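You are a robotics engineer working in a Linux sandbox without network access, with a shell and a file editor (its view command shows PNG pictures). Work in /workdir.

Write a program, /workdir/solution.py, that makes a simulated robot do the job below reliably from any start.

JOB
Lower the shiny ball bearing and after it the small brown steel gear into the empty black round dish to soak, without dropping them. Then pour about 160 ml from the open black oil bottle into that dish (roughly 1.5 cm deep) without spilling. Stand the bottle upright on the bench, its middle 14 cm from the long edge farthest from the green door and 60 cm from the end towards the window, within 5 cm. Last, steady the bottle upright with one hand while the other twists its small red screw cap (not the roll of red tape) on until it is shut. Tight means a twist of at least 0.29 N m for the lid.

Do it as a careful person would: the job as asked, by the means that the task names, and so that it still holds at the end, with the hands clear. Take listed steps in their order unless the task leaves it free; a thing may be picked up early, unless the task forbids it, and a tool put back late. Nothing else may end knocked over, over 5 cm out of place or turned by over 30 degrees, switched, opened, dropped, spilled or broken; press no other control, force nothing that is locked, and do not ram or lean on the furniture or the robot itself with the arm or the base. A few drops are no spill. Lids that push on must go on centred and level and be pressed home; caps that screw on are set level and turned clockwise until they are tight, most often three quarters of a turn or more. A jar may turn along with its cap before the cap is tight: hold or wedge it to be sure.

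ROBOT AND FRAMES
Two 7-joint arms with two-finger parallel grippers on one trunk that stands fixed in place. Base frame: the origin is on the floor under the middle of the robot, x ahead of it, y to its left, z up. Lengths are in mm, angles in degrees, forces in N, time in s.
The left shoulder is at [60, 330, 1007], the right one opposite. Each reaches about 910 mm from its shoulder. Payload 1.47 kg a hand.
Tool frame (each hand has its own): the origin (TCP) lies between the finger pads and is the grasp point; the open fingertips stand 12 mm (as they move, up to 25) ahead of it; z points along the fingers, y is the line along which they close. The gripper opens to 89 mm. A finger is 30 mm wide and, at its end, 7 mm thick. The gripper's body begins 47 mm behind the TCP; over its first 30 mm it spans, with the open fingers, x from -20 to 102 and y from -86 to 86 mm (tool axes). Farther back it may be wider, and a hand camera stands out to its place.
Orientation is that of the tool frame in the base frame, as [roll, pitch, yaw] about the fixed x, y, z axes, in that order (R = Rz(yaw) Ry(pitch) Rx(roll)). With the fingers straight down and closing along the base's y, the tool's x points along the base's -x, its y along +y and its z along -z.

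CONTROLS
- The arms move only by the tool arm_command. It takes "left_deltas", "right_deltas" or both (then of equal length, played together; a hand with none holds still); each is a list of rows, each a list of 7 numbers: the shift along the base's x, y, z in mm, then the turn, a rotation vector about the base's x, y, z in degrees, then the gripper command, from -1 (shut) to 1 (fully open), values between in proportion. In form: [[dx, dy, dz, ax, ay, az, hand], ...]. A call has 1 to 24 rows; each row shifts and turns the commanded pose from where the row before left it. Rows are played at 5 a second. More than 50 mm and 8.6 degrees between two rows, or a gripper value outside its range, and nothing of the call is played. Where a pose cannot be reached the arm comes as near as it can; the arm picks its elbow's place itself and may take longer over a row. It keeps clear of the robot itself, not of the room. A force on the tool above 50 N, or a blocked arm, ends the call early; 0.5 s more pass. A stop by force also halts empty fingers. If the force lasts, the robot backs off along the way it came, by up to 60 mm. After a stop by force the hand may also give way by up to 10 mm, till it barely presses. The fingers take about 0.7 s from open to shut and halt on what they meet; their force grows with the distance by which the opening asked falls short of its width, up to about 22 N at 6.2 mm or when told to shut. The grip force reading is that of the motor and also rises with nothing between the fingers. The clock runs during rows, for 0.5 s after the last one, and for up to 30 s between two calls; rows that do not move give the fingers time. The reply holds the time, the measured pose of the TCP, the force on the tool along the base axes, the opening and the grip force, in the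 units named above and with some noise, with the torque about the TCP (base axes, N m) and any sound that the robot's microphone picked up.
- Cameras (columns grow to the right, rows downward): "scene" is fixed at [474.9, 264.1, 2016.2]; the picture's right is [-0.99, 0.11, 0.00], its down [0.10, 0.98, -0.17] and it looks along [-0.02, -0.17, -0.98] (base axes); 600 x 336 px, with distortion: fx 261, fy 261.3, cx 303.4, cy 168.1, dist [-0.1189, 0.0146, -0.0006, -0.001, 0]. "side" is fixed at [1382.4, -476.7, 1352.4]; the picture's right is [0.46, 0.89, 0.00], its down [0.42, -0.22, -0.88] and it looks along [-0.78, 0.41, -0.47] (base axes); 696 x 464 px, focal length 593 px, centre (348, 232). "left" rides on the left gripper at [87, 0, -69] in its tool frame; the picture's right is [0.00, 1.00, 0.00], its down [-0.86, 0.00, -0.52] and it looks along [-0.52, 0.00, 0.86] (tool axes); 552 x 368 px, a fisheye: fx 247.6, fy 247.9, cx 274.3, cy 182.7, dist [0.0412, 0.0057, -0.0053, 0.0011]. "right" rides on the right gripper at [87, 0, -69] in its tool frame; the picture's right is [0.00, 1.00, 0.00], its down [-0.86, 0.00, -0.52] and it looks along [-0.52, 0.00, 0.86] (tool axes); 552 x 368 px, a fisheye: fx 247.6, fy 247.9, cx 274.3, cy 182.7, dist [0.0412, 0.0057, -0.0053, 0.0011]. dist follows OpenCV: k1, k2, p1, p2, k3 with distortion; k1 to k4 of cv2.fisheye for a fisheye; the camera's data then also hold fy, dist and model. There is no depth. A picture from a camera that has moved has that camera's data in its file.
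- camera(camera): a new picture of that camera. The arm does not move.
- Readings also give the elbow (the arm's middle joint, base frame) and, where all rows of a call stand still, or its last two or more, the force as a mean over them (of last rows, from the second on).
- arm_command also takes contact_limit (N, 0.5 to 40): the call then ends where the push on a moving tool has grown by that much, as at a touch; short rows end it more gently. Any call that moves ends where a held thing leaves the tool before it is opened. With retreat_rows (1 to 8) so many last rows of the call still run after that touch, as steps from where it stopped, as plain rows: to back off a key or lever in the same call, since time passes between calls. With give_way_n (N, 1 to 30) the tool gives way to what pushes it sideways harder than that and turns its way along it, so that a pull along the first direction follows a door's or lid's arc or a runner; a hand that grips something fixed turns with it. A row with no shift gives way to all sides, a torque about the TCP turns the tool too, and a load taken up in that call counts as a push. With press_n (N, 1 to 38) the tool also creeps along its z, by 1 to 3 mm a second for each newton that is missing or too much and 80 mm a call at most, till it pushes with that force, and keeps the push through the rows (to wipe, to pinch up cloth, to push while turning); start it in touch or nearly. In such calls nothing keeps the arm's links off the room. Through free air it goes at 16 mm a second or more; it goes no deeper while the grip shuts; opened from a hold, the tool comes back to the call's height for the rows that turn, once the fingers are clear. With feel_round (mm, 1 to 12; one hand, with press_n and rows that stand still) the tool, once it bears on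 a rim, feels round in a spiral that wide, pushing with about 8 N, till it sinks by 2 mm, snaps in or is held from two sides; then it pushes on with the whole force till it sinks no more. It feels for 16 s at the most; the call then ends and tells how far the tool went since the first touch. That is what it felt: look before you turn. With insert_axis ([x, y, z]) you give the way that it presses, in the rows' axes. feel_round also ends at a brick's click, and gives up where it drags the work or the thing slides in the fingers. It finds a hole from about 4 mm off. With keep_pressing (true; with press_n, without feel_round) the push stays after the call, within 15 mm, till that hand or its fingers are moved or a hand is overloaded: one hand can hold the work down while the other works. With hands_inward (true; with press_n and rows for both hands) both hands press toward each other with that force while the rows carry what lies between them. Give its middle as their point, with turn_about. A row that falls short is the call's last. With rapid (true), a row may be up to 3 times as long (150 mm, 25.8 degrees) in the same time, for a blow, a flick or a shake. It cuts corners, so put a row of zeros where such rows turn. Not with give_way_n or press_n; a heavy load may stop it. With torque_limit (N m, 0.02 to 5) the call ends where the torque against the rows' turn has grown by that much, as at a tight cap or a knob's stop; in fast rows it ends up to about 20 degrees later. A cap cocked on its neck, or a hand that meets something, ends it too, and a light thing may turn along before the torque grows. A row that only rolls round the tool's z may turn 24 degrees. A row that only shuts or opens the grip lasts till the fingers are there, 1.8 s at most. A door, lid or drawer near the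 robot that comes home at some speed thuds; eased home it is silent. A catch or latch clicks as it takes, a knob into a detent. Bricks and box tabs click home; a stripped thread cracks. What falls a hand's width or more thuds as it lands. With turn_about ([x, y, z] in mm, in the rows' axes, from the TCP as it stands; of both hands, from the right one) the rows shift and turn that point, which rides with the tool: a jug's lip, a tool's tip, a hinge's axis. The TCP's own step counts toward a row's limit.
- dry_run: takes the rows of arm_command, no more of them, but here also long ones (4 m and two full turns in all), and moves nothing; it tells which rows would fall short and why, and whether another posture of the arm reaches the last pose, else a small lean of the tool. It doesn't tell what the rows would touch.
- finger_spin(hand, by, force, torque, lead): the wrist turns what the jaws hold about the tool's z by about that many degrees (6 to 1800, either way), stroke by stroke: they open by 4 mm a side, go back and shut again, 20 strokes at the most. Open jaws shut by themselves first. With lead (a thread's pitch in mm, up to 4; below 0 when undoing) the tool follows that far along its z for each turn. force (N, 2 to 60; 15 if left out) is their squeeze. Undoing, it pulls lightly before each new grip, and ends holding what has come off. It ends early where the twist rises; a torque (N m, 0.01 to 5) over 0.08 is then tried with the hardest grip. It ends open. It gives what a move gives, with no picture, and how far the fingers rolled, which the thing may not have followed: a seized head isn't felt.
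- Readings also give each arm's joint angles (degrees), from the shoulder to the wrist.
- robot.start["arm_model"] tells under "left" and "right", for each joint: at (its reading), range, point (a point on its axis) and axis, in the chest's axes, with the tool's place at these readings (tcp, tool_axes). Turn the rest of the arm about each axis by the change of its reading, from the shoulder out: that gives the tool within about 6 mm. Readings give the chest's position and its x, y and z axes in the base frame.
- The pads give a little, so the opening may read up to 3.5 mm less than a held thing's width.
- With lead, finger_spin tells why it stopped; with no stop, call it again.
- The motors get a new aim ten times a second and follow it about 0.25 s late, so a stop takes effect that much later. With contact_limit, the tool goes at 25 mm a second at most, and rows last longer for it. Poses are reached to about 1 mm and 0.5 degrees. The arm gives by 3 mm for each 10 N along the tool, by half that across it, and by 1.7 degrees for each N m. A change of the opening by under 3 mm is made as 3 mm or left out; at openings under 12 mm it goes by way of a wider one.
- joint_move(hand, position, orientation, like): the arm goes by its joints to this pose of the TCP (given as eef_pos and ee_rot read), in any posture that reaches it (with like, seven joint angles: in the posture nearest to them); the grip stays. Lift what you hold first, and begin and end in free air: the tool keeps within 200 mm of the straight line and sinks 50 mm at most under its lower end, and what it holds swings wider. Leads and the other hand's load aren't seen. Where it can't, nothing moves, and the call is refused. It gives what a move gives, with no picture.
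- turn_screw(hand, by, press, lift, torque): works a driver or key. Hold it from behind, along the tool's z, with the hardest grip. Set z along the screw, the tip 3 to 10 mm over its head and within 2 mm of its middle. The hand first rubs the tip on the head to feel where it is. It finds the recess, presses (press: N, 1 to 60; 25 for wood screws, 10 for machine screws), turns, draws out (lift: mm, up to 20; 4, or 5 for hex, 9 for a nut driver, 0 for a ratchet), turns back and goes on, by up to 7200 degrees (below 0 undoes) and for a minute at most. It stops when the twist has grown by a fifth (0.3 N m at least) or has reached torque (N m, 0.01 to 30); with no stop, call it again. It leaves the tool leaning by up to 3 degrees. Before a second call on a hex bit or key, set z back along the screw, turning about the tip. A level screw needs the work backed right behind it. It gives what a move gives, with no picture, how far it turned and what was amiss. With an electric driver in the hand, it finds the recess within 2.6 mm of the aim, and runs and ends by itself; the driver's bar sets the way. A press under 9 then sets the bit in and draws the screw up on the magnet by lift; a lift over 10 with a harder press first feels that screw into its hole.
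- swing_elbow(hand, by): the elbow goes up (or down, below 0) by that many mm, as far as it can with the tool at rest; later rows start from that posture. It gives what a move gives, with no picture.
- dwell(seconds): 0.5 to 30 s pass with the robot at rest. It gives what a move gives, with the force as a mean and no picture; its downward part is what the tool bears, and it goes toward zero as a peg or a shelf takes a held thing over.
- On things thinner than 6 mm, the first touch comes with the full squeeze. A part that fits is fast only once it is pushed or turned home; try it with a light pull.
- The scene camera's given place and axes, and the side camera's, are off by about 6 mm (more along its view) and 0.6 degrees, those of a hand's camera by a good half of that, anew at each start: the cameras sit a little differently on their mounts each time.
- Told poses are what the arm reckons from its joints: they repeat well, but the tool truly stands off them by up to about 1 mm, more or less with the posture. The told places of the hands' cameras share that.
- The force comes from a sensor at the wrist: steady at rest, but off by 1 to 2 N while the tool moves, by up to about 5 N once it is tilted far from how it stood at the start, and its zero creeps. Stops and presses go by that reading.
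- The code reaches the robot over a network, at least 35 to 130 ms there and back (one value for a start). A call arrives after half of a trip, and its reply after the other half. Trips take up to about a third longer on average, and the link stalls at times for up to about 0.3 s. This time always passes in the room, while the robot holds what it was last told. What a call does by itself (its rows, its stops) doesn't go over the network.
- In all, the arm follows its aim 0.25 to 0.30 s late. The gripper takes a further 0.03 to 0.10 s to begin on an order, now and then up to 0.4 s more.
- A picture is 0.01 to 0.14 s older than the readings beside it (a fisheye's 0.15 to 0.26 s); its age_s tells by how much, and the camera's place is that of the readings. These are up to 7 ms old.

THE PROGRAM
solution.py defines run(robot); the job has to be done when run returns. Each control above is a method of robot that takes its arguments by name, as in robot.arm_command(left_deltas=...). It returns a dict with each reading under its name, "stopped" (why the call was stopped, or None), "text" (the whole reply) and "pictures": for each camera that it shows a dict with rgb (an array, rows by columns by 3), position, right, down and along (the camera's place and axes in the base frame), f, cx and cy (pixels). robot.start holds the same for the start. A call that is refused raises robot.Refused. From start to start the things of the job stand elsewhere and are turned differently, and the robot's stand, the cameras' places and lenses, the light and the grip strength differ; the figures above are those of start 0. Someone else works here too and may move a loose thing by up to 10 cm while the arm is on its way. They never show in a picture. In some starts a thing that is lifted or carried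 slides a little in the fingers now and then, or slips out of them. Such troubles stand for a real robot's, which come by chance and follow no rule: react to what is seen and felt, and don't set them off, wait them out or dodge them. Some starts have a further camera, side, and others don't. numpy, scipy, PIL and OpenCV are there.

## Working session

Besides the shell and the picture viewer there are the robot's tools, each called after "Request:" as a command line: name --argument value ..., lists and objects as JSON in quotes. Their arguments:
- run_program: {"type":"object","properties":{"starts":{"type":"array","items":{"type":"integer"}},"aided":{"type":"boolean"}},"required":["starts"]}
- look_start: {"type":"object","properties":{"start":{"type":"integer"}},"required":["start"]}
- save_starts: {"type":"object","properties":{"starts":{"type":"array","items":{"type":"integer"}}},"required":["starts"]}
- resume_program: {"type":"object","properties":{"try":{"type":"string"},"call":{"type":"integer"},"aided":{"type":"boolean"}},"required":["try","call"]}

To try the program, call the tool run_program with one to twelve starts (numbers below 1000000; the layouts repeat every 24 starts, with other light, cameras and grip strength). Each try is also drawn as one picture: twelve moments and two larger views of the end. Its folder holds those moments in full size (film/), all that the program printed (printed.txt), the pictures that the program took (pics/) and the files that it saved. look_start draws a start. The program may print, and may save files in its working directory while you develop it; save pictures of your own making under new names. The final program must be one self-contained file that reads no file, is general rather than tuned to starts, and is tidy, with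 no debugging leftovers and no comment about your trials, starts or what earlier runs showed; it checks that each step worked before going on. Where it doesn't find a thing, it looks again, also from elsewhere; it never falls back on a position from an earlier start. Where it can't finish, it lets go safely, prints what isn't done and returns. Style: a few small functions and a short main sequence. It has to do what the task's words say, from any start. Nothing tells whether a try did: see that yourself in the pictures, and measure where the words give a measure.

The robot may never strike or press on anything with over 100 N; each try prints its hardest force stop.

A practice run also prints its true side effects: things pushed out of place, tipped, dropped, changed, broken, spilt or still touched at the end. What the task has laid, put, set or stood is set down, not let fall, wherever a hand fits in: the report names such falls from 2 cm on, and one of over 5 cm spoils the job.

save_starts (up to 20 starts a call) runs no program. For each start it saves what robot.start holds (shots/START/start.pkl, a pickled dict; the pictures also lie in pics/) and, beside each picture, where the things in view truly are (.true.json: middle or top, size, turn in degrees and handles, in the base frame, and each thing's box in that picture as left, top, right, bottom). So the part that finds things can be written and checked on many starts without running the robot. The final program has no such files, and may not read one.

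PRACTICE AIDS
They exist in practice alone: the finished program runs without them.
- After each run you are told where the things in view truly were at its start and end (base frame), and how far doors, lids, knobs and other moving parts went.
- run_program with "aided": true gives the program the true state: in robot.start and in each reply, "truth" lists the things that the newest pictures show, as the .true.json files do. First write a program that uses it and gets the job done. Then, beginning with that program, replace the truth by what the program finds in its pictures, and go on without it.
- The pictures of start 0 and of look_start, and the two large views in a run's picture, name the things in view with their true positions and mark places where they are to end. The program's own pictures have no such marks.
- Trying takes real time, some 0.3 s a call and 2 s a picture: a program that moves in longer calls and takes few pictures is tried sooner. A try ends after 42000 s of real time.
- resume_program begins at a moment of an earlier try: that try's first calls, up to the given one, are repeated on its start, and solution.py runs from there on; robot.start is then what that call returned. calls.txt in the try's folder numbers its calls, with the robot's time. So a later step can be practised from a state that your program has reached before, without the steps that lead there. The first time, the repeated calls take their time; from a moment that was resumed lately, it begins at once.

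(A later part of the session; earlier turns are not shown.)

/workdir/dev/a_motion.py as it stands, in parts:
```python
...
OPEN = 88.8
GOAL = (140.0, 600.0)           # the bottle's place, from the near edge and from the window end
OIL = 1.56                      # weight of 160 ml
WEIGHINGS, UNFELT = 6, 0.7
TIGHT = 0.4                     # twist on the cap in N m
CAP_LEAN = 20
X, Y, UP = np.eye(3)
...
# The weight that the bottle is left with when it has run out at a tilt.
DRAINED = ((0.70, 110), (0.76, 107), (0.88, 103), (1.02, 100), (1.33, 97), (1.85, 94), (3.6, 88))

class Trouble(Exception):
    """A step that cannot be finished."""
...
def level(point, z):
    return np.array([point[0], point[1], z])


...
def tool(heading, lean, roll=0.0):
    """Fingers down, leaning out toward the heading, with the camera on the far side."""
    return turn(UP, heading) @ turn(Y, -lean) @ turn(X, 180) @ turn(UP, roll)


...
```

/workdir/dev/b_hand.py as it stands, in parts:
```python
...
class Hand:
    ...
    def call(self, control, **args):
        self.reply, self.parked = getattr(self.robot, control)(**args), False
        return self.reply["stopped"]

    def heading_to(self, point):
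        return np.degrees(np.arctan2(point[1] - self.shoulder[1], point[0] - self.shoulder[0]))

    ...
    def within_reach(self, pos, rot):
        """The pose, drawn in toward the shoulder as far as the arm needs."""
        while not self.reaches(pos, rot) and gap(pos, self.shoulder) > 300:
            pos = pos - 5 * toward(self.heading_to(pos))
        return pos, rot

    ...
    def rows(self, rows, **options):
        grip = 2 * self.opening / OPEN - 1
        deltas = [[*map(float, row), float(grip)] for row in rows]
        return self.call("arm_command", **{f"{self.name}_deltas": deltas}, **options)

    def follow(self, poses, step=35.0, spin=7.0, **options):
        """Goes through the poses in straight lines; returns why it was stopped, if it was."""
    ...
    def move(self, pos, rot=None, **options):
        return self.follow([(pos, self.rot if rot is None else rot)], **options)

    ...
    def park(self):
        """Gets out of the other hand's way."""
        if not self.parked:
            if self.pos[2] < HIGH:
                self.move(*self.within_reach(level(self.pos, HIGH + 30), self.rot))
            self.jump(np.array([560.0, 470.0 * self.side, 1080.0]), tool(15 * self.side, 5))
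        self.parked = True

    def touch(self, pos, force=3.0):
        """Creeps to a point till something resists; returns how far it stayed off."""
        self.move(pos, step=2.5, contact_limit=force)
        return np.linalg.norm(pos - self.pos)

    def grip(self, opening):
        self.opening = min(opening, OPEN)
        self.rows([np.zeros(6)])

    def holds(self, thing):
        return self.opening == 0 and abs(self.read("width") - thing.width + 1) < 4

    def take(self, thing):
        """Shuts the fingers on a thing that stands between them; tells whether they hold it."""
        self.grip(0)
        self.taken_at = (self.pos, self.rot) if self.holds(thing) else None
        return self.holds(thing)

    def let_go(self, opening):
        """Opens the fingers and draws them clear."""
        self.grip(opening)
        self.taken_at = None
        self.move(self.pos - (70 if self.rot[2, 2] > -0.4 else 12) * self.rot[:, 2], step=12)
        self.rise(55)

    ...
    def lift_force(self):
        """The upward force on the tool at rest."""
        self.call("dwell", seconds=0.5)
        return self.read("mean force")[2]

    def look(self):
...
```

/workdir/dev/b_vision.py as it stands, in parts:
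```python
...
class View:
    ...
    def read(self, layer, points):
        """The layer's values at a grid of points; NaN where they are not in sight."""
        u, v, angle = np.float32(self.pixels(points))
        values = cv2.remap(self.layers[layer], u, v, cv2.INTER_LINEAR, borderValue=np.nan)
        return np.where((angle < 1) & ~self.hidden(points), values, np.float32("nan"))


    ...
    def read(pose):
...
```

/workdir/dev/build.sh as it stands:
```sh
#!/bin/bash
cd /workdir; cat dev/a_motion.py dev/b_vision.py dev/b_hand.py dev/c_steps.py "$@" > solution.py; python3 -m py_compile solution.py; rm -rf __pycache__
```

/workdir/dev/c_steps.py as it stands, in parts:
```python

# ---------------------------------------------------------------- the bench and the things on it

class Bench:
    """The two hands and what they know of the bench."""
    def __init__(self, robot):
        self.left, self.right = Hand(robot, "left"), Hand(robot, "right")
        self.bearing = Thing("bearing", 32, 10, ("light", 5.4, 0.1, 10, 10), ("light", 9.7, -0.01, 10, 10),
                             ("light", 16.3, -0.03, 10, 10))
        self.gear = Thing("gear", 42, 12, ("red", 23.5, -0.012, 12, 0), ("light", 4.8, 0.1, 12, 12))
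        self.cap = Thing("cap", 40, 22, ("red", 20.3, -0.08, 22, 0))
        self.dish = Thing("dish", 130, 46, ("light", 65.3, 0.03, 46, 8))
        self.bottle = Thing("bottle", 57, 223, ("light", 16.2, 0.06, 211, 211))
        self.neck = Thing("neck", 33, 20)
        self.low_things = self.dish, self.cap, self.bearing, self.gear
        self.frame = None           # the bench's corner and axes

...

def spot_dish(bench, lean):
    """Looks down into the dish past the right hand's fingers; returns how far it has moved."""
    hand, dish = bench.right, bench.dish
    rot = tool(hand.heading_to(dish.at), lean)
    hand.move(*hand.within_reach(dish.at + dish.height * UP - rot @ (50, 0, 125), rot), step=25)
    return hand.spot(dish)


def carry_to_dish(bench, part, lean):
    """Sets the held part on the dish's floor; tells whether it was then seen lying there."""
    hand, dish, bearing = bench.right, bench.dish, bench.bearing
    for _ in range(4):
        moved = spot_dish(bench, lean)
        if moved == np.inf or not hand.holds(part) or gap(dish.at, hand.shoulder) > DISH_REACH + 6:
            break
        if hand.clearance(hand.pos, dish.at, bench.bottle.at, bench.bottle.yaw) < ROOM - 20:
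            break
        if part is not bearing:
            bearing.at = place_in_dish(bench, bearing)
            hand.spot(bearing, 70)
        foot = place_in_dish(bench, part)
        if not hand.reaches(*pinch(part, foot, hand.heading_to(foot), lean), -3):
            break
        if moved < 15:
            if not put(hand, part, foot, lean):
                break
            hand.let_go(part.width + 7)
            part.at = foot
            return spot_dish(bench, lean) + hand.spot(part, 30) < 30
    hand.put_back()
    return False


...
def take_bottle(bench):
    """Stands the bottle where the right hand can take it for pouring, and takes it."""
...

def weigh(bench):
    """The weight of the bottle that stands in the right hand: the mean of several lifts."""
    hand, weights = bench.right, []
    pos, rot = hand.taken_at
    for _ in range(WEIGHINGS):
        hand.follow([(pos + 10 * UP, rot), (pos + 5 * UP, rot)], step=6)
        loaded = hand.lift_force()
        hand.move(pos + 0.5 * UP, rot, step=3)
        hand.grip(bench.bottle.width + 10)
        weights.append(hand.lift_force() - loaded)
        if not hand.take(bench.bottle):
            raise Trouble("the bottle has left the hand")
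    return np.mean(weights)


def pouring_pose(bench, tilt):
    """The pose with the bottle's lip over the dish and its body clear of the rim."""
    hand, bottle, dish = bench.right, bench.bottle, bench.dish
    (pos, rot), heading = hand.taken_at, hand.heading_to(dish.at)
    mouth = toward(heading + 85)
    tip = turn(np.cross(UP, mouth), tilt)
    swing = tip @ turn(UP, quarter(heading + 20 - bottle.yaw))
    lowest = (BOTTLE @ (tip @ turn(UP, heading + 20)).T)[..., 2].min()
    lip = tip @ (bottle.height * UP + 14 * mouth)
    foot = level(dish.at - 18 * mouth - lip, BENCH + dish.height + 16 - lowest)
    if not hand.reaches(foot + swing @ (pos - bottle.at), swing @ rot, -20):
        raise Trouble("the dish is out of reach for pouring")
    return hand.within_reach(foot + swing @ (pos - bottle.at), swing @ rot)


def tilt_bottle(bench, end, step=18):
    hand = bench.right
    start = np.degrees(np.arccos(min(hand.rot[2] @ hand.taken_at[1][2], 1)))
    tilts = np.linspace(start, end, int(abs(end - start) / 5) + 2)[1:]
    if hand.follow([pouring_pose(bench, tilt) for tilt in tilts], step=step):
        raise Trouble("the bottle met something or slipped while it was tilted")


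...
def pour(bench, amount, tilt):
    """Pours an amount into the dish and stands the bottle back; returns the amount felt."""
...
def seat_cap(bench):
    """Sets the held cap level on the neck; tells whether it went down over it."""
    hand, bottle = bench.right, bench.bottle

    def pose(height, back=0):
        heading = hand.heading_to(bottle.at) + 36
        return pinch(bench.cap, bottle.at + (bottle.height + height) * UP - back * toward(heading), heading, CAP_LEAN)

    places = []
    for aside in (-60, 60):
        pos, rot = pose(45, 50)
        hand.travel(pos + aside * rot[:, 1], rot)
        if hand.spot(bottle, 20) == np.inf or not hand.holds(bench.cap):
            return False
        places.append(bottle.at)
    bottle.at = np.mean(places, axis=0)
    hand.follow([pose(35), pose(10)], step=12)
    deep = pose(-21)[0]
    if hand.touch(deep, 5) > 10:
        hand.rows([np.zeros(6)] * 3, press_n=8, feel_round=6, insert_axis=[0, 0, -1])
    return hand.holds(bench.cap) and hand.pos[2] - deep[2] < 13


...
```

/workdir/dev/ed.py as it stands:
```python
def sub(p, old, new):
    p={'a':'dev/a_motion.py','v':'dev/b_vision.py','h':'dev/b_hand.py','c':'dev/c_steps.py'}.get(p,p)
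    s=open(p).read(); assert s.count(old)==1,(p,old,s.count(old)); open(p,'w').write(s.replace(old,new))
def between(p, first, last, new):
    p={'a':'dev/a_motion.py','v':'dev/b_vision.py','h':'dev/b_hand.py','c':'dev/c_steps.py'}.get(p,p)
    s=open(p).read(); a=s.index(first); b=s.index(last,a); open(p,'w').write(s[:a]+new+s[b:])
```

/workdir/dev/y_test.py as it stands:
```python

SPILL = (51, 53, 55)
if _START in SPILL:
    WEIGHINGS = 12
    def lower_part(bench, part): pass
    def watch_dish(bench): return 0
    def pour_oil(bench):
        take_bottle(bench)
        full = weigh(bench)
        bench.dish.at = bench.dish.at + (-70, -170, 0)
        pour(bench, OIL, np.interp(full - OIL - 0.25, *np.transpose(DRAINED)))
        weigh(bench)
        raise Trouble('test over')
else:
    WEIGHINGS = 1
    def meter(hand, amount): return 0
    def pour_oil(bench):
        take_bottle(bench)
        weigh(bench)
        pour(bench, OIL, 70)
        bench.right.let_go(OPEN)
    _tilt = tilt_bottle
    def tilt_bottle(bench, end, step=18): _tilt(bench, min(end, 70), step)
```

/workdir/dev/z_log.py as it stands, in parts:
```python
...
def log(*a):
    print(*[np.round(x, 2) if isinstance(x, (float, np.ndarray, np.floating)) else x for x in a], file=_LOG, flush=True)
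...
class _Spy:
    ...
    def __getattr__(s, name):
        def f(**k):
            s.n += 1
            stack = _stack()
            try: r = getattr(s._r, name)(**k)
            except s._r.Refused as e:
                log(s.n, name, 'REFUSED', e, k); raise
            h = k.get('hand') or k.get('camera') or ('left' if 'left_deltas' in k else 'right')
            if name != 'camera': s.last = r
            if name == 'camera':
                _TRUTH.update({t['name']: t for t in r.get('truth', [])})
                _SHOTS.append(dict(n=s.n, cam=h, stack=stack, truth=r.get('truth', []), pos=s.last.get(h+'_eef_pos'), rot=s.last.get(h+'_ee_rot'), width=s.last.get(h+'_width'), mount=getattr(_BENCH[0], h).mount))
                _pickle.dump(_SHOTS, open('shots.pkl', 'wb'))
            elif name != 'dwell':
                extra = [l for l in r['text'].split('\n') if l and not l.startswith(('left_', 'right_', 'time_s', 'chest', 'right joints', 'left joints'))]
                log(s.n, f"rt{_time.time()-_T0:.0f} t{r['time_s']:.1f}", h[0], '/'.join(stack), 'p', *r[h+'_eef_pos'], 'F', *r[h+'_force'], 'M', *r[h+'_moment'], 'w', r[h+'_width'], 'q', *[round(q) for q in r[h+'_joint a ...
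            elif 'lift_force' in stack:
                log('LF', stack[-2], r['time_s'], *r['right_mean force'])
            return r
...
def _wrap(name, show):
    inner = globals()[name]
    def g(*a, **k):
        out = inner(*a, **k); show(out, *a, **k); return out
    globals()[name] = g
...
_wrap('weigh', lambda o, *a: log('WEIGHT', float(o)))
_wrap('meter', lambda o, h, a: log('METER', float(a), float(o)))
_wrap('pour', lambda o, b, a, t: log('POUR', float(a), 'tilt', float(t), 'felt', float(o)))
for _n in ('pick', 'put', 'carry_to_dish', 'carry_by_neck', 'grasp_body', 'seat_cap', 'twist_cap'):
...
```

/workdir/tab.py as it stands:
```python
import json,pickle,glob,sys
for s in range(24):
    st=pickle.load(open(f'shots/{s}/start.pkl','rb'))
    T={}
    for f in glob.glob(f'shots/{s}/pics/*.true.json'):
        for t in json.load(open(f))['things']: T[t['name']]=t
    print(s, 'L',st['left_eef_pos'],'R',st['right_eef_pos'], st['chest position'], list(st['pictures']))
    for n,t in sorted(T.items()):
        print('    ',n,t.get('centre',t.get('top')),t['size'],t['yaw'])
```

```bash
cd /workdir; python3 - <<'EOF'
import sys; sys.path.insert(0,'dev')
from ed import *
sub('c','("red", 20.3, -0.08, 22, 0)','("red", 20.3, -0.08, 17, 0)')
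sub('c','def spot_dish(bench, lean):','def spot_dish(bench):')
sub('c','rot = tool(hand.heading_to(dish.at), lean)\n    hand.move(*hand.within_reach(dish.at + dish.height','rot = tool(hand.heading_to(dish.at), 25)\n    hand.move(*hand.within_reach(dish.at + dish.height')
sub('c','moved = spot_dish(bench, lean)','moved = spot_dish(bench)')
sub('c','return spot_dish(bench, lean) +','return spot_dish(bench) +')
sub('c','''    if hand.touch(deep, 5) > 10:
        hand.rows(''','''    if hand.touch(deep, 4) > 10 and hand.touch(deep, 10, step=1) > 10:
        hand.rows(''')
sub('h','''    def touch(self, pos, force=3.0):
        """Creeps to a point till something resists; returns how far it stayed off."""
        self.move(pos, step=2.5, contact_limit=force)''','''    def touch(self, pos, force=3.0, step=2.5):
        """Creeps to a point till something resists; returns how far it stayed off."""
        self.move(pos, step=step, contact_limit=force)''')
sub('h','''        """The upward force on the tool at rest."""
        self.call("dwell", seconds=0.5)
        return self.read("mean force")[2]
''','''        """The upward force on the tool: a mean over several rests, as each move shifts the reading."""
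        forces = []
        for rise in (4, -4, 4, -4):
            self.rows([np.r_[rise * UP, 0, 0, 0]])
            self.call("dwell", seconds=0.5)
            forces.append(self.read("mean force")[2])
        return np.mean(forces)
''')
between('c','def weigh(bench):','def pouring_pose','''def weigh(bench):
    """The weight of the bottle that stands in the right hand, from lifting it and letting it stand."""
    hand, weights = bench.right, []
    pos, rot = hand.taken_at
    for _ in range(LIFTS):
        hand.move(pos + 8 * UP, rot, step=4)
        loaded = hand.lift_force()
        hand.move(pos + 0.5 * UP, rot, step=3)
        hand.grip(bench.bottle.width + 10)
        weights.append(hand.lift_force() - loaded)
        if not hand.take(bench.bottle):
            raise Trouble("the bottle has left the hand")
    return np.mean(sorted(weights)[1:-1])


''')
sub('c','def tilt_bottle(bench, end, step=18):','def tilt_bottle(bench, end, **pace):')
sub('c','for tilt in tilts], step=step):','for tilt in tilts], **pace):')
between('c','def meter(hand, amount):','def pour_oil','''def pour(bench, tilt):
    """Lets the bottle run out into the dish at a tilt, and stands it back."""
    hand = bench.right
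    pos, rot = pouring_pose(bench, 0)
    hand.follow([(level(hand.pos, pos[2]), hand.rot), (pos, rot)], step=18, spin=5)
    tilt_bottle(bench, 50, step=18)
    for _ in range(4):
        if watch_dish(bench) < 10:
            break
        hand.move(*pouring_pose(bench, 50), step=15)
    else:
        raise Trouble("the dish does not stay in its place")
    try:
        tilt_bottle(bench, 87, step=18)
        tilt_bottle(bench, tilt, spin=0.3)
        hand.call("dwell", seconds=6)
    finally:
        tilt_bottle(bench, 0, step=25)
    bench.left.park()
    pos, rot = hand.taken_at
    hand.follow([(level(pos, hand.pos[2]), rot), (pos + 25 * UP, rot)], step=18, spin=5)
    if not hand.holds(bench.bottle) or hand.touch(pos - 5 * UP, 4) > 22:
        raise Trouble("the bottle could not be stood back")
    hand.taken_at = hand.pos, hand.rot


''')
between('c','def pour_oil','\n\n# ------','''def pour_oil(bench):
    """Tilts the bottle so far that it keeps all but the dose; tops up if weighing shows too little gone."""
    take_bottle(bench)
    full = weigh(bench)
    keep = full - OIL
    for _ in range(3):
        pour(bench, np.interp(keep, *np.transpose(DRAINED)))
        short = OIL - full + weigh(bench)
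        if short < 0.15:
            break
        keep -= 0.8 * short
    bench.right.let_go(OPEN)
    print(f"Poured about {160 * (1 - short / OIL):.0f} ml.")
    if abs(short) > 0.3:
        print("Not done: that is not the 160 ml asked for.")
''')
sub('a','WEIGHINGS, UNFELT = 6, 0.7\n','LIFTS = 6                       # in one weighing\n')
sub('a','OIL = 1.56 ','OIL = 1.48 ')
sub('a','((0.70, 110), (0.76, 107), (0.88, 103), (1.02, 100), (1.33, 97), (1.85, 94), (3.6, 88))','((0.80, 110), (0.86, 107), (0.98, 103), (1.12, 100), (1.41, 97), (1.9, 94), (3.6, 88))')
sub('dev/z_log.py',"_wrap('meter', lambda o, h, a: log('METER', float(a), float(o)))\n_wrap('pour', lambda o, b, a, t: log('POUR', float(a), 'tilt', float(t), 'felt', float(o)))","_wrap('pour', lambda o, b, t: log('POUR', float(t)))")
sub('dev/z_log.py',"            elif name != 'dwell':","            elif name != 'dwell' and 'lift_force' not in stack:")
sub('dev/z_log.py',"            elif 'lift_force' in stack:","            elif 'lift_force' in stack and name == 'dwell':")
open('dev/y_test.py','w').write('''
SPILL = range(96, 105)
if _START in SPILL:
    LIFTS = 10
    def lower_part(bench, part): pass
    def watch_dish(bench): return 0
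    def pour_oil(bench):
        take_bottle(bench)
        full = weigh(bench)
        bench.dish.at = bench.dish.at + (-70, -170, 0)
        pour(bench, np.interp(full - OIL, *np.transpose(DRAINED)))
        weigh(bench)
        raise Trouble('test over')
''')
EOF
dev/build.sh dev/z_log.py dev/y_test.py; python3 tab.py 2>/dev/null | head -30 | cut -c1-150
```

```text
0 L [369.6, 129.3, 1131.4] R [361.1, -151.8, 1116.9] [0.1, 0.0, 1007.1] ['scene', 'right', 'left', 'side']
     bare back strip [580.0, 100.0, 750.0] [1200.0, 240.0] 90.0
     black parts dish [785.0, -95.0, 773.0] [136.0, 133.0, 46.0] 90.0
     lid [550.0, -150.0, 761.0] [40.0, 40.0, 22.0] 90.0
     new ball bearing [505.0, -246.0, 755.0] [32.0, 32.0, 10.0] -34.0
     oil bottle [568.0, 215.0, 861.0] [117.0, 58.0, 223.0] 136.0
     steel gear [612.0, -182.0, 756.0] [42.0, 42.0, 12.0] 148.0
1 L [363.0, 146.8, 1202.4] R [360.6, -152.8, 1206.0] [-0.0, -0.1, 1006.9] ['scene', 'right', 'left', 'side']
     bare back strip [680.0, 150.0, 750.0] [1200.0, 240.0] 90.0
     black parts dish [883.0, -101.0, 773.0] [136.0, 133.0, 46.0] 12.0
     new ball bearing [760.0, -168.0, 755.0] [32.0, 32.0, 10.0] 108.0
     oil bottle [725.0, 293.0, 861.0] [117.0, 58.0, 223.0] -68.0
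     steel gear [748.0, -247.0, 756.0] [42.0, 42.0, 12.0] -146.0
2 L [410.3, 213.7, 1144.4] R [360.5, -151.7, 1191.0] [-0.0, 0.0, 1007.0] ['scene', 'right', 'left', 'side']
     bare back strip [630.0, 100.0, 750.0] [1200.0, 240.0] 90.0
     black parts dish [819.0, -201.0, 773.0] [136.0, 133.0, 46.0] 101.0
     new ball bearing [695.0, 114.0, 755.0] [32.0, 32.0, 10.0] 92.0
     oil bottle [637.0, 334.0, 861.0] [117.0, 58.0, 223.0] -37.0
     steel gear [661.0, -294.0, 756.0] [42.0, 42.0, 12.0] -74.0
3 L [359.7, 154.5, 1134.7] R [340.8, -192.5, 1128.5] [0.3, 0.1, 1006.9] ['scene', 'right', 'left', 'side']
     bare back strip [630.0, 100.0, 750.0] [1200.0, 240.0] 90.0
     black parts dish [846.0, -194.0, 773.0] [136.0, 133.0, 46.0] 7.0
     lid [600.0, -150.0, 761.0] [40.0, 40.0, 22.0] 90.0
     new ball bearing [572.0, -245.0, 755.0] [32.0, 32.0, 10.0] 172.0
     oil bottle [700.0, 265.0, 861.0] [117.0, 58.0, 223.0] -152.0
     steel gear [520.0, -94.0, 756.0] [42.0, 42.0, 12.0] -15.0
4 L [373.5, 115.8, 1213.1] R [334.8, -204.0, 1133.2] [0.1, -0.1, 1007.2] ['scene', 'right', 'left', 'side']
     bare back strip [630.0, 50.0, 750.0] [1200.0, 240.0] 90.0
     black parts dish [858.0, -131.0, 773.0] [136.0, 133.0, 46.0] -113.0
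     new ball bearing [736.0, -257.0, 755.0] [32.0, 32.0, 10.0] -86.0
```

Request:
run_program --starts '[96,97,98,99,100,101,102,103,104,1,10,25]' --aided true

```text
start 96: the program ran to its end; ended at 614 s after 515 calls; force stops 0; side effects: spilled 105 ml or g; something was spilt; picture: runs/015_start96/film.png
truly, at the start (base frame, mm): new ball bearing middle [505.0, -246.0, 755.0], turned -34.0 degrees; black parts dish middle [785.0, -95.0, 773.0], turned 90.0 degrees; steel gear middle [612.0, -182.0, 756.0], turned 148.0 degrees; oil bottle middle [568.0, 215.0, 861.0], turned 136.0 degrees; bare back strip top [580.0, 100.0, 750.0], turned 90.0 degrees; lid middle [550.0, -150.0, 761.0], turned 90.0 degrees
truly, at the end (base frame, mm): new ball bearing middle [505.0, -246.0, 755.0], turned -34.0 degrees; black parts dish middle [785.0, -95.0, 773.0], turned 90.0 degrees; steel gear middle [612.0, -182.0, 756.0], turned 148.0 degrees; oil bottle middle [581.0, 112.0, 861.0], turned -137.0 degrees; bare back strip top [580.0, 100.0, 750.0], turned 90.0 degrees; tester dial middle [874.0, 535.0, 788.0], turned to 0.0 degrees (shut 0.0, open 110.0); yellow tester middle [860.0, 535.0, 766.0], turned 90.0 degrees; cooler motor shaft middle [893.0, 358.0, 810.0], turned to -0.0 degrees (shut 0.0, open 360.0); red test probe middle [830.0, 598.0, 756.0], turned -180.0 degrees
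truly, parts that move: tester dial turns from 0 (shut) to 110 (open) degrees: 0 at the start, 0 to 0 on the way, 0 at the end; cooler motor shaft turns from 0 (shut) to 360 (open) degrees: -0 at the start, -0 to -0 on the way, -0 at the end
Not done: pouring the oil, standing the bottle in its place, capping the bottle (test over).

start 97: the program ran to its end; ended at 627 s after 515 calls; force stops 0; side effects: spilled 162 ml or g; something was spilt; picture: runs/015_start97/film.png
truly, at the start (base frame, mm): new ball bearing middle [760.0, -168.0, 755.0], turned 108.0 degrees; black parts dish middle [883.0, -101.0, 773.0], turned 12.0 degrees; steel gear middle [748.0, -247.0, 756.0], turned -146.0 degrees; oil bottle middle [725.0, 293.0, 861.0], turned -68.0 degrees; bare back strip top [680.0, 150.0, 750.0], turned 90.0 degrees
truly, at the end (base frame, mm): new ball bearing middle [760.0, -168.0, 755.0], turned 108.0 degrees; black parts dish middle [883.0, -101.0, 773.0], turned 12.0 degrees; steel gear middle [748.0, -247.0, 756.0], turned -146.0 degrees; oil bottle middle [683.0, 156.0, 861.0], turned -139.0 degrees; bare back strip top [680.0, 150.0, 750.0], turned 90.0 degrees
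truly, parts that move: cooler motor shaft turns from 0 (shut) to 360 (open) degrees: -0 at the start, -0 to -0 on the way, -0 at the end; tester dial turns from 0 (shut) to 110 (open) degrees: 0 at the start, 0 to 0 on the way, 0 at the end
Not done: pouring the oil, standing the bottle in its place, capping the bottle (test over).

start 98: the program ran to its end; ended at 600 s after 514 calls; force stops 0; side effects: spilled 137 ml or g; something was spilt; picture: runs/015_start98/film.png
truly, at the start (base frame, mm): new ball bearing middle [695.0, 114.0, 755.0], turned 92.0 degrees; black parts dish middle [819.0, -201.0, 773.0], turned 101.0 degrees; steel gear middle [661.0, -294.0, 756.0], turned -74.0 degrees; oil bottle middle [637.0, 334.0, 861.0], turned -37.0 degrees; bare back strip top [630.0, 100.0, 750.0], turned 90.0 degrees
truly, at the end (base frame, mm): new ball bearing middle [695.0, 114.0, 755.0], turned 92.0 degrees; black parts dish middle [819.0, -201.0, 773.0], turned 101.0 degrees; steel gear middle [661.0, -294.0, 756.0], turned -74.0 degrees; oil bottle middle [592.0, 107.0, 861.0], turned 49.0 degrees; bare back strip top [630.0, 100.0, 750.0], turned 90.0 degrees
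truly, parts that move: cooler motor shaft turns from 0 (shut) to 360 (open) degrees: -0 at the start, -0 to -0 on the way, -0 at the end; tester dial turns from 0 (shut) to 110 (open) degrees: 0 at the start, 0 to 0 on the way, 0 at the end
Not done: pouring the oil, standing the bottle in its place, capping the bottle (test over).

start 99: the program ran to its end; ended at 578 s after 514 calls; force stops 0; side effects: spilled 104 ml or g; something was spilt; picture: runs/015_start99/film.png
truly, at the start (base frame, mm): new ball bearing middle [572.0, -245.0, 755.0], turned 172.0 degrees; black parts dish middle [846.0, -194.0, 773.0], turned 7.0 degrees; steel gear middle [520.0, -94.0, 756.0], turned -15.0 degrees; oil bottle middle [700.0, 265.0, 861.0], turned -152.0 degrees; bare back strip top [630.0, 100.0, 750.0], turned 90.0 degrees
truly, at the end (base frame, mm): new ball bearing middle [572.0, -245.0, 755.0], turned 172.0 degrees; black parts dish middle [846.0, -194.0, 773.0], turned 7.0 degrees; steel gear middle [520.0, -94.0, 756.0], turned -15.0 degrees; oil bottle middle [626.0, 125.0, 861.0], turned -144.0 degrees; bare back strip top [630.0, 100.0, 750.0], turned 90.0 degrees
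truly, parts that move: cooler motor shaft turns from 0 (shut) to 360 (open) degrees: -0 at the start, -0 to -0 on the way, -0 at the end; tester dial turns from 0 (shut) to 110 (open) degrees: 0 at the start, 0 to 0 on the way, 0 at the end
Not done: pouring the oil, standing the bottle in its place, capping the bottle (test over).

start 100: the program ran to its end; ended at 619 s after 514 calls; force stops 0; side effects: spilled 128 ml or g; something was spilt; picture: runs/015_start100/film.png
truly, at the start (base frame, mm): new ball bearing middle [736.0, -257.0, 755.0], turned -86.0 degrees; black parts dish middle [858.0, -131.0, 773.0], turned -113.0 degrees; steel gear middle [672.0, -299.0, 756.0], turned -162.0 degrees; oil bottle middle [646.0, -51.0, 861.0], turned 114.0 degrees; bare back strip top [630.0, 50.0, 750.0], turned 90.0 degrees; lid middle [600.0, -200.0, 761.0], turned 90.0 degrees
truly, at the end (base frame, mm): new ball bearing middle [736.0, -257.0, 755.0], turned -86.0 degrees; black parts dish middle [858.0, -131.0, 773.0], turned -113.0 degrees; steel gear middle [672.0, -299.0, 756.0], turned -162.0 degrees; oil bottle middle [634.0, 59.0, 861.0], turned 38.0 degrees; bare back strip top [630.0, 50.0, 750.0], turned 90.0 degrees; lid middle [600.0, -200.0, 761.0], turned 90.0 degrees
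truly, parts that move: tester dial turns from 0 (shut) to 110 (open) degrees: 0 at the start, 0 to 0 on the way, 0 at the end; cooler motor shaft turns from 0 (shut) to 360 (open) degrees: -0 at the start, -0 to -0 on the way, -0 at the end
Not done: pouring the oil, standing the bottle in its place, capping the bottle (test over).

start 101: the program ran to its end; ended at 593 s after 514 calls; force stops 0; side effects: spilled 107 ml or g; something was spilt; picture: runs/015_start101/film.png
truly, at the start (base frame, mm): new ball bearing middle [632.0, 79.0, 755.0], turned -177.0 degrees; black parts dish middle [851.0, -58.0, 773.0], turned -57.0 degrees; steel gear middle [657.0, -201.0, 756.0], turned 93.0 degrees; oil bottle middle [713.0, 371.0, 861.0], turned 122.0 degrees; bare back strip top [630.0, 150.0, 750.0], turned 90.0 degrees
truly, at the end (base frame, mm): new ball bearing middle [632.0, 79.0, 755.0], turned -177.0 degrees; black parts dish middle [851.0, -58.0, 773.0], turned -57.0 degrees; steel gear middle [657.0, -201.0, 756.0], turned 93.0 degrees; oil bottle middle [630.0, 215.0, 861.0], turned 44.0 degrees; bare back strip top [630.0, 150.0, 750.0], turned 90.0 degrees
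truly, parts that move: cooler motor shaft turns from 0 (shut) to 360 (open) degrees: -0 at the start, -0 to -0 on the way, -0 at the end; tester dial turns from 0 (shut) to 110 (open) degrees: 0 at the start, 0 to 0 on the way, 0 at the end
Not done: pouring the oil, standing the bottle in its place, capping the bottle (test over).

start 102: the program ran to its end; ended at 693 s after 559 calls; force stops 0; side effects: spilled 122 ml or g; something was spilt; picture: runs/015_start102/film.png
truly, at the start (base frame, mm): new ball bearing middle [547.0, 3.0, 755.0], turned -23.0 degrees; black parts dish middle [744.0, -140.0, 773.0], turned -165.0 degrees; steel gear middle [580.0, -260.0, 756.0], turned -67.0 degrees; oil bottle middle [606.0, 239.0, 861.0], turned -94.0 degrees; bare back strip top [580.0, 100.0, 750.0], turned 90.0 degrees; lid middle [550.0, -150.0, 761.0], turned 90.0 degrees
truly, at the end (base frame, mm): new ball bearing middle [547.0, 3.0, 755.0], turned -23.0 degrees; black parts dish middle [744.0, -140.0, 773.0], turned -165.0 degrees; steel gear middle [580.0, -260.0, 756.0], turned -67.0 degrees; oil bottle middle [588.0, 127.0, 861.0], turned -139.0 degrees; bare back strip top [580.0, 100.0, 750.0], turned 90.0 degrees; tester dial middle [874.0, 535.0, 788.0], turned to 0.0 degrees (shut 0.0, open 110.0); yellow tester middle [860.0, 535.0, 766.0], turned 90.0 degrees; cooler motor shaft middle [893.0, 358.0, 810.0], turned to -0.0 degrees (shut 0.0, open 360.0); red test probe middle [830.0, 598.0, 756.0], turned -180.0 degrees; lid middle [550.0, -150.0, 761.0], turned 90.0 degrees
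truly, parts that move: tester dial turns from 0 (shut) to 110 (open) degrees: 0 at the start, 0 to 0 on the way, 0 at the end; cooler motor shaft turns from 0 (shut) to 360 (open) degrees: -0 at the start, -0 to -0 on the way, -0 at the end
Not done: pouring the oil, standing the bottle in its place, capping the bottle (test over).

start 103: the program ran to its end; ended at 623 s after 514 calls; force stops 0; side effects: spilled 128 ml or g; something was spilt; picture: runs/015_start103/film.png
truly, at the start (base frame, mm): new ball bearing middle [584.0, -4.0, 755.0], turned 146.0 degrees; black parts dish middle [861.0, -48.0, 773.0], turned 178.0 degrees; steel gear middle [614.0, -311.0, 756.0], turned 56.0 degrees; oil bottle middle [656.0, 311.0, 861.0], turned 79.0 degrees; bare back strip top [630.0, 100.0, 750.0], turned 90.0 degrees; lid middle [600.0, -150.0, 761.0], turned 90.0 degrees
truly, at the end (base frame, mm): new ball bearing middle [584.0, -4.0, 755.0], turned 146.0 degrees; black parts dish middle [861.0, -48.0, 773.0], turned 178.0 degrees; steel gear middle [614.0, -311.0, 756.0], turned 56.0 degrees; oil bottle middle [632.0, 112.0, 861.0], turned 37.0 degrees; bare back strip top [630.0, 100.0, 750.0], turned 90.0 degrees
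truly, parts that move: cooler motor shaft turns from 0 (shut) to 360 (open) degrees: -0 at the start, -0 to -0 on the way, -0 at the end; tester dial turns from 0 (shut) to 110 (open) degrees: 0 at the start, 0 to 0 on the way, 0 at the end
Not done: pouring the oil, standing the bottle in its place, capping the bottle (test over).

start 104: the program ran to its end; ended at 654 s after 547 calls; force stops 0; side effects: spilled 133 ml or g; something was spilt; picture: runs/015_start104/film.png
truly, at the start (base frame, mm): new ball bearing middle [649.0, -391.0, 755.0], turned 155.0 degrees; black parts dish middle [792.0, -173.0, 773.0], turned -15.0 degrees; steel gear middle [599.0, -25.0, 756.0], turned 3.0 degrees; oil bottle middle [490.0, 24.0, 861.0], turned -96.0 degrees; bare back strip top [580.0, 50.0, 750.0], turned 90.0 degrees
truly, at the end (base frame, mm): new ball bearing middle [649.0, -391.0, 755.0], turned 155.0 degrees; black parts dish middle [792.0, -173.0, 773.0], turned -15.0 degrees; steel gear middle [599.0, -25.0, 756.0], turned 3.0 degrees; oil bottle middle [580.0, 101.0, 861.0], turned -135.0 degrees; bare back strip top [580.0, 50.0, 750.0], turned 90.0 degrees; lid middle [550.0, -200.0, 761.0], turned 90.0 degrees; tester dial middle [874.0, 485.0, 788.0], turned to 0.0 degrees (shut 0.0, open 110.0); yellow tester middle [860.0, 485.0, 766.0], turned 90.0 degrees; red test probe middle [830.0, 548.0, 756.0], turned 180.0 degrees; black test probe middle [830.0, 572.0, 756.0], turned 180.0 degrees
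truly, parts that move: tester dial turns from 0 (shut) to 110 (open) degrees: 0 at the start, 0 to 0 on the way, 0 at the end; cooler motor shaft turns from 0 (shut) to 360 (open) degrees: -0 at the start, -0 to -0 on the way, -0 at the end
Not done: pouring the oil, standing the bottle in its place, capping the bottle (test over).

start 1: the program ran to its end; ended at 835 s after 625 calls; force stops 0; side effects: none; picture: runs/015_start1/film.png
truly, at the start (base frame, mm): new ball bearing middle [760.0, -168.0, 755.0], turned 108.0 degrees; black parts dish middle [883.0, -101.0, 773.0], turned 12.0 degrees; steel gear middle [748.0, -247.0, 756.0], turned -146.0 degrees; oil bottle middle [725.0, 293.0, 861.0], turned -68.0 degrees; bare back strip top [680.0, 150.0, 750.0], turned 90.0 degrees
truly, at the end (base frame, mm): new ball bearing middle [905.0, -184.0, 759.0], turned 105.0 degrees; black parts dish middle [880.0, -189.0, 773.0], turned 12.0 degrees; steel gear middle [864.0, -191.0, 760.0], turned -143.0 degrees; oil bottle middle [691.0, 50.0, 861.0], turned 146.0 degrees; bare back strip top [680.0, 150.0, 750.0], turned 90.0 degrees
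truly, parts that move: tester dial turns from 0 (shut) to 110 (open) degrees: 0 at the start, 0 to 0 on the way, 0 at the end; cooler motor shaft turns from 0 (shut) to 360 (open) degrees: -0 at the start, -0 to -0 on the way, -0 at the end
Poured about 183 ml.

start 10: the program ran to its end; ended at 820 s after 620 calls; force stops 0; side effects: none; picture: runs/015_start10/film.png
truly, at the start (base frame, mm): new ball bearing middle [630.0, -323.0, 755.0], turned -147.0 degrees; black parts dish middle [730.0, -192.0, 773.0], turned 71.0 degrees; steel gear middle [575.0, -62.0, 756.0], turned -125.0 degrees; oil bottle middle [663.0, 333.0, 861.0], turned -32.0 degrees; bare back strip top [580.0, 100.0, 750.0], turned 90.0 degrees; lid middle [550.0, -150.0, 761.0], turned 90.0 degrees
truly, at the end (base frame, mm): new ball bearing middle [754.0, -187.0, 759.0], turned -137.0 degrees; black parts dish middle [730.0, -192.0, 773.0], turned 71.0 degrees; steel gear middle [714.0, -195.0, 760.0], turned -141.0 degrees; oil bottle middle [595.0, 0.0, 861.0], turned -42.0 degrees; bare back strip top [580.0, 100.0, 750.0], turned 90.0 degrees; tester dial middle [874.0, 535.0, 788.0], turned to 0.0 degrees (shut 0.0, open 110.0); yellow tester middle [860.0, 535.0, 766.0], turned 90.0 degrees; cooler motor shaft middle [893.0, 358.0, 810.0], turned to -0.0 degrees (shut 0.0, open 360.0); red test probe middle [830.0, 598.0, 756.0], turned -180.0 degrees
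truly, parts that move: tester dial turns from 0 (shut) to 110 (open) degrees: 0 at the start, 0 to 0 on the way, 0 at the end; cooler motor shaft turns from 0 (shut) to 360 (open) degrees: -0 at the start, -0 to -0 on the way, -0 at the end
Poured about 179 ml.

start 25: the program ran to its end; ended at 811 s after 622 calls; force stops 0; side effects: none; picture: runs/015_start25/film.png
truly, at the start (base frame, mm): new ball bearing middle [760.0, -168.0, 755.0], turned 108.0 degrees; black parts dish middle [883.0, -101.0, 773.0], turned 12.0 degrees; steel gear middle [748.0, -247.0, 756.0], turned -146.0 degrees; oil bottle middle [725.0, 293.0, 861.0], turned -68.0 degrees; bare back strip top [680.0, 150.0, 750.0], turned 90.0 degrees
truly, at the end (base frame, mm): new ball bearing middle [904.0, -96.0, 759.0], turned 111.0 degrees; black parts dish middle [883.0, -101.0, 773.0], turned 12.0 degrees; steel gear middle [865.0, -106.0, 760.0], turned -138.0 degrees; oil bottle middle [693.0, 50.0, 861.0], turned 145.0 degrees; bare back strip top [680.0, 150.0, 750.0], turned 90.0 degrees
truly, parts that move: cooler motor shaft turns from 0 (shut) to 360 (open) degrees: -0 at the start, -0 to -0 on the way, -0 at the end; tester dial turns from 0 (shut) to 110 (open) degrees: 0 at the start, 0 to 0 on the way, 0 at the end
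Poured about 170 ml.
```

```bash
cd /workdir; for s in 96 97 98 99 100 101 102 103 104 1 10 25; do echo -n "$s: "; grep -E "^(WEIGHT|POUR|FAIL)" runs/015_start$s/log.txt | tr '\n' ' '; echo; done; cat > dev/t_w.py <<'EOF'
import glob,sys,numpy as np
np.set_printoptions(precision=2,suppress=True,linewidth=170)
for run in sorted(glob.glob('runs/%s_*'%sys.argv[1])):
    out=[];cur=[]
    for l in open(run+'/log.txt'):
        if l.startswith('LF'): cur.append(float(l.split()[-1]))
        if l.startswith('WEIGHT'):
            a=np.array(cur).reshape(-1,2,4); cur=[]; w=a[:,1].mean(1)-a[:,0].mean(1)
            out.append(f"w {w.mean():.2f} sd {w.std(ddof=1):.2f} within {a.std(2,ddof=1).mean(0)} bystop {(a-a.mean(2,keepdims=True)).mean(0).ravel()}")
    print(run[9:],*out,sep='\n    ')
EOF
python3 dev/t_w.py 015
```

```text
96: WEIGHT 3.02 POUR 96.21 WEIGHT 2.02 
97: WEIGHT 2.5 POUR 102.09 WEIGHT 1.04 
98: WEIGHT 2.67 POUR 99.31 WEIGHT 1.42 
99: WEIGHT 3.13 POUR 95.53 WEIGHT 2.16 
100: WEIGHT 2.76 POUR 98.38 WEIGHT 1.6 
101: WEIGHT 3.14 POUR 95.46 WEIGHT 2.17 
102: FAIL carry_by_neck WEIGHT 2.97 POUR 96.52 WEIGHT 1.82 
103: WEIGHT 2.83 POUR 97.62 WEIGHT 1.72 
104: FAIL carry_by_neck WEIGHT 2.7 POUR 99.02 WEIGHT 1.45 
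1: WEIGHT 2.88 POUR 97.14 WEIGHT 1.79 POUR 100.81 WEIGHT 1.18 
10: WEIGHT 2.92 POUR 96.8 WEIGHT 1.81 POUR 99.71 WEIGHT 1.27 
25: WEIGHT 3.14 POUR 95.44 WEIGHT 2.13 POUR 98.21 WEIGHT 1.57 
start1
    w 2.86 sd 0.08 within [0.13 0.1 ] bystop [-0.05  0.07 -0.1   0.08 -0.03 -0.03  0.02  0.04]
    w 1.80 sd 0.05 within [0.12 0.09] bystop [-0.12  0.09 -0.03  0.06 -0.06  0.04 -0.05  0.07]
    w 1.18 sd 0.07 within [0.14 0.11] bystop [-0.09  0.09 -0.02  0.02 -0.07  0.05 -0.03  0.05]
start10
    w 2.93 sd 0.05 within [0.08 0.08] bystop [-0.06  0.05 -0.02  0.03 -0.05  0.05 -0.03  0.03]
    w 1.81 sd 0.05 within [0.07 0.07] bystop [ 0.02  0.04 -0.07  0.02 -0.    0.   -0.01  0.01]
    w 1.29 sd 0.08 within [0.07 0.07] bystop [ 0.03 -0.03 -0.01  0.01 -0.    0.   -0.03  0.03]
start100
    w 2.75 sd 0.05 within [0.1  0.09] bystop [-0.07  0.06 -0.05  0.05 -0.03  0.04 -0.06  0.05]
    w 1.59 sd 0.06 within [0.11 0.1 ] bystop [-0.07  0.05 -0.04  0.06 -0.05  0.02 -0.06  0.09]
start101
    w 3.14 sd 0.08 within [0.1  0.14] bystop [-0.06  0.01  0.03  0.01 -0.09  0.06 -0.04  0.07]
    w 2.16 sd 0.12 within [0.11 0.12] bystop [-0.01  0.    0.03 -0.02 -0.1   0.02  0.01  0.06]
start102
    w 2.97 sd 0.09 within [0.09 0.09] bystop [-0.03  0.06 -0.04  0.01 -0.03  0.05 -0.04  0.01]
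    w 1.82 sd 0.06 within [0.11 0.11] bystop [-0.05  0.07 -0.03  0.01 -0.05 -0.   -0.03  0.08]
start103
    w 2.84 sd 0.18 within [0.17 0.15] bystop [-0.13  0.1  -0.04  0.07 -0.05  0.05 -0.06  0.06]
    w 1.71 sd 0.12 within [0.12 0.17] bystop [-0.05  0.07 -0.04  0.03 -0.09  0.1  -0.03  0.02]
start104
    w 2.70 sd 0.10 within [0.1  0.09] bystop [-0.08  0.06 -0.03  0.04 -0.04  0.08 -0.09  0.04]
    w 1.45 sd 0.05 within [0.08 0.06] bystop [-0.05  0.04 -0.06  0.06 -0.04  0.03 -0.02  0.03]
start25
    w 3.14 sd 0.03 within [0.08 0.08] bystop [-0.    0.   -0.02  0.02 -0.05  0.04 -0.01  0.03]
    w 2.12 sd 0.04 within [0.09 0.06] bystop [-0.03  0.   -0.    0.02 -0.03  0.02 -0.    0.01]
    w 1.56 sd 0.07 within [0.08 0.09] bystop [-0.07  0.01 -0.02  0.08 -0.08  0.03  0.01  0.05]
start96
    w 3.04 sd 0.12 within [0.1 0.1] bystop [-0.05  0.03 -0.01  0.03 -0.07  0.07 -0.01  0.  ]
    w 2.02 sd 0.07 within [0.09 0.13] bystop [-0.01  0.02 -0.02  0.01 -0.05 -0.01  0.05  0.01]
start97
    w 2.51 sd 0.11 within [0.14 0.14] bystop [-0.06  0.13 -0.06 -0.    0.   -0.01 -0.04  0.04]
    w 1.03 sd 0.11 within [0.14 0.17] bystop [-0.04  0.07  0.   -0.03 -0.06  0.03 -0.    0.02]
start98
    w 2.66 sd 0.06 within [0.07 0.07] bystop [-0.06  0.02 -0.01  0.05 -0.06  0.05 -0.03  0.04]
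    w 1.42 sd 0.05 within [0.07 0.06] bystop [-0.04  0.05 -0.04  0.03 -0.02  0.03 -0.04  0.04]
start99
    w 3.13 sd 0.08 within [0.1  0.11] bystop [-0.04  0.03 -0.    0.02 -0.04  0.   -0.01  0.05]
    w 2.16 sd 0.06 within [0.08 0.08] bystop [-0.03  0.02 -0.01  0.02  0.03  0.01 -0.07  0.03]
```

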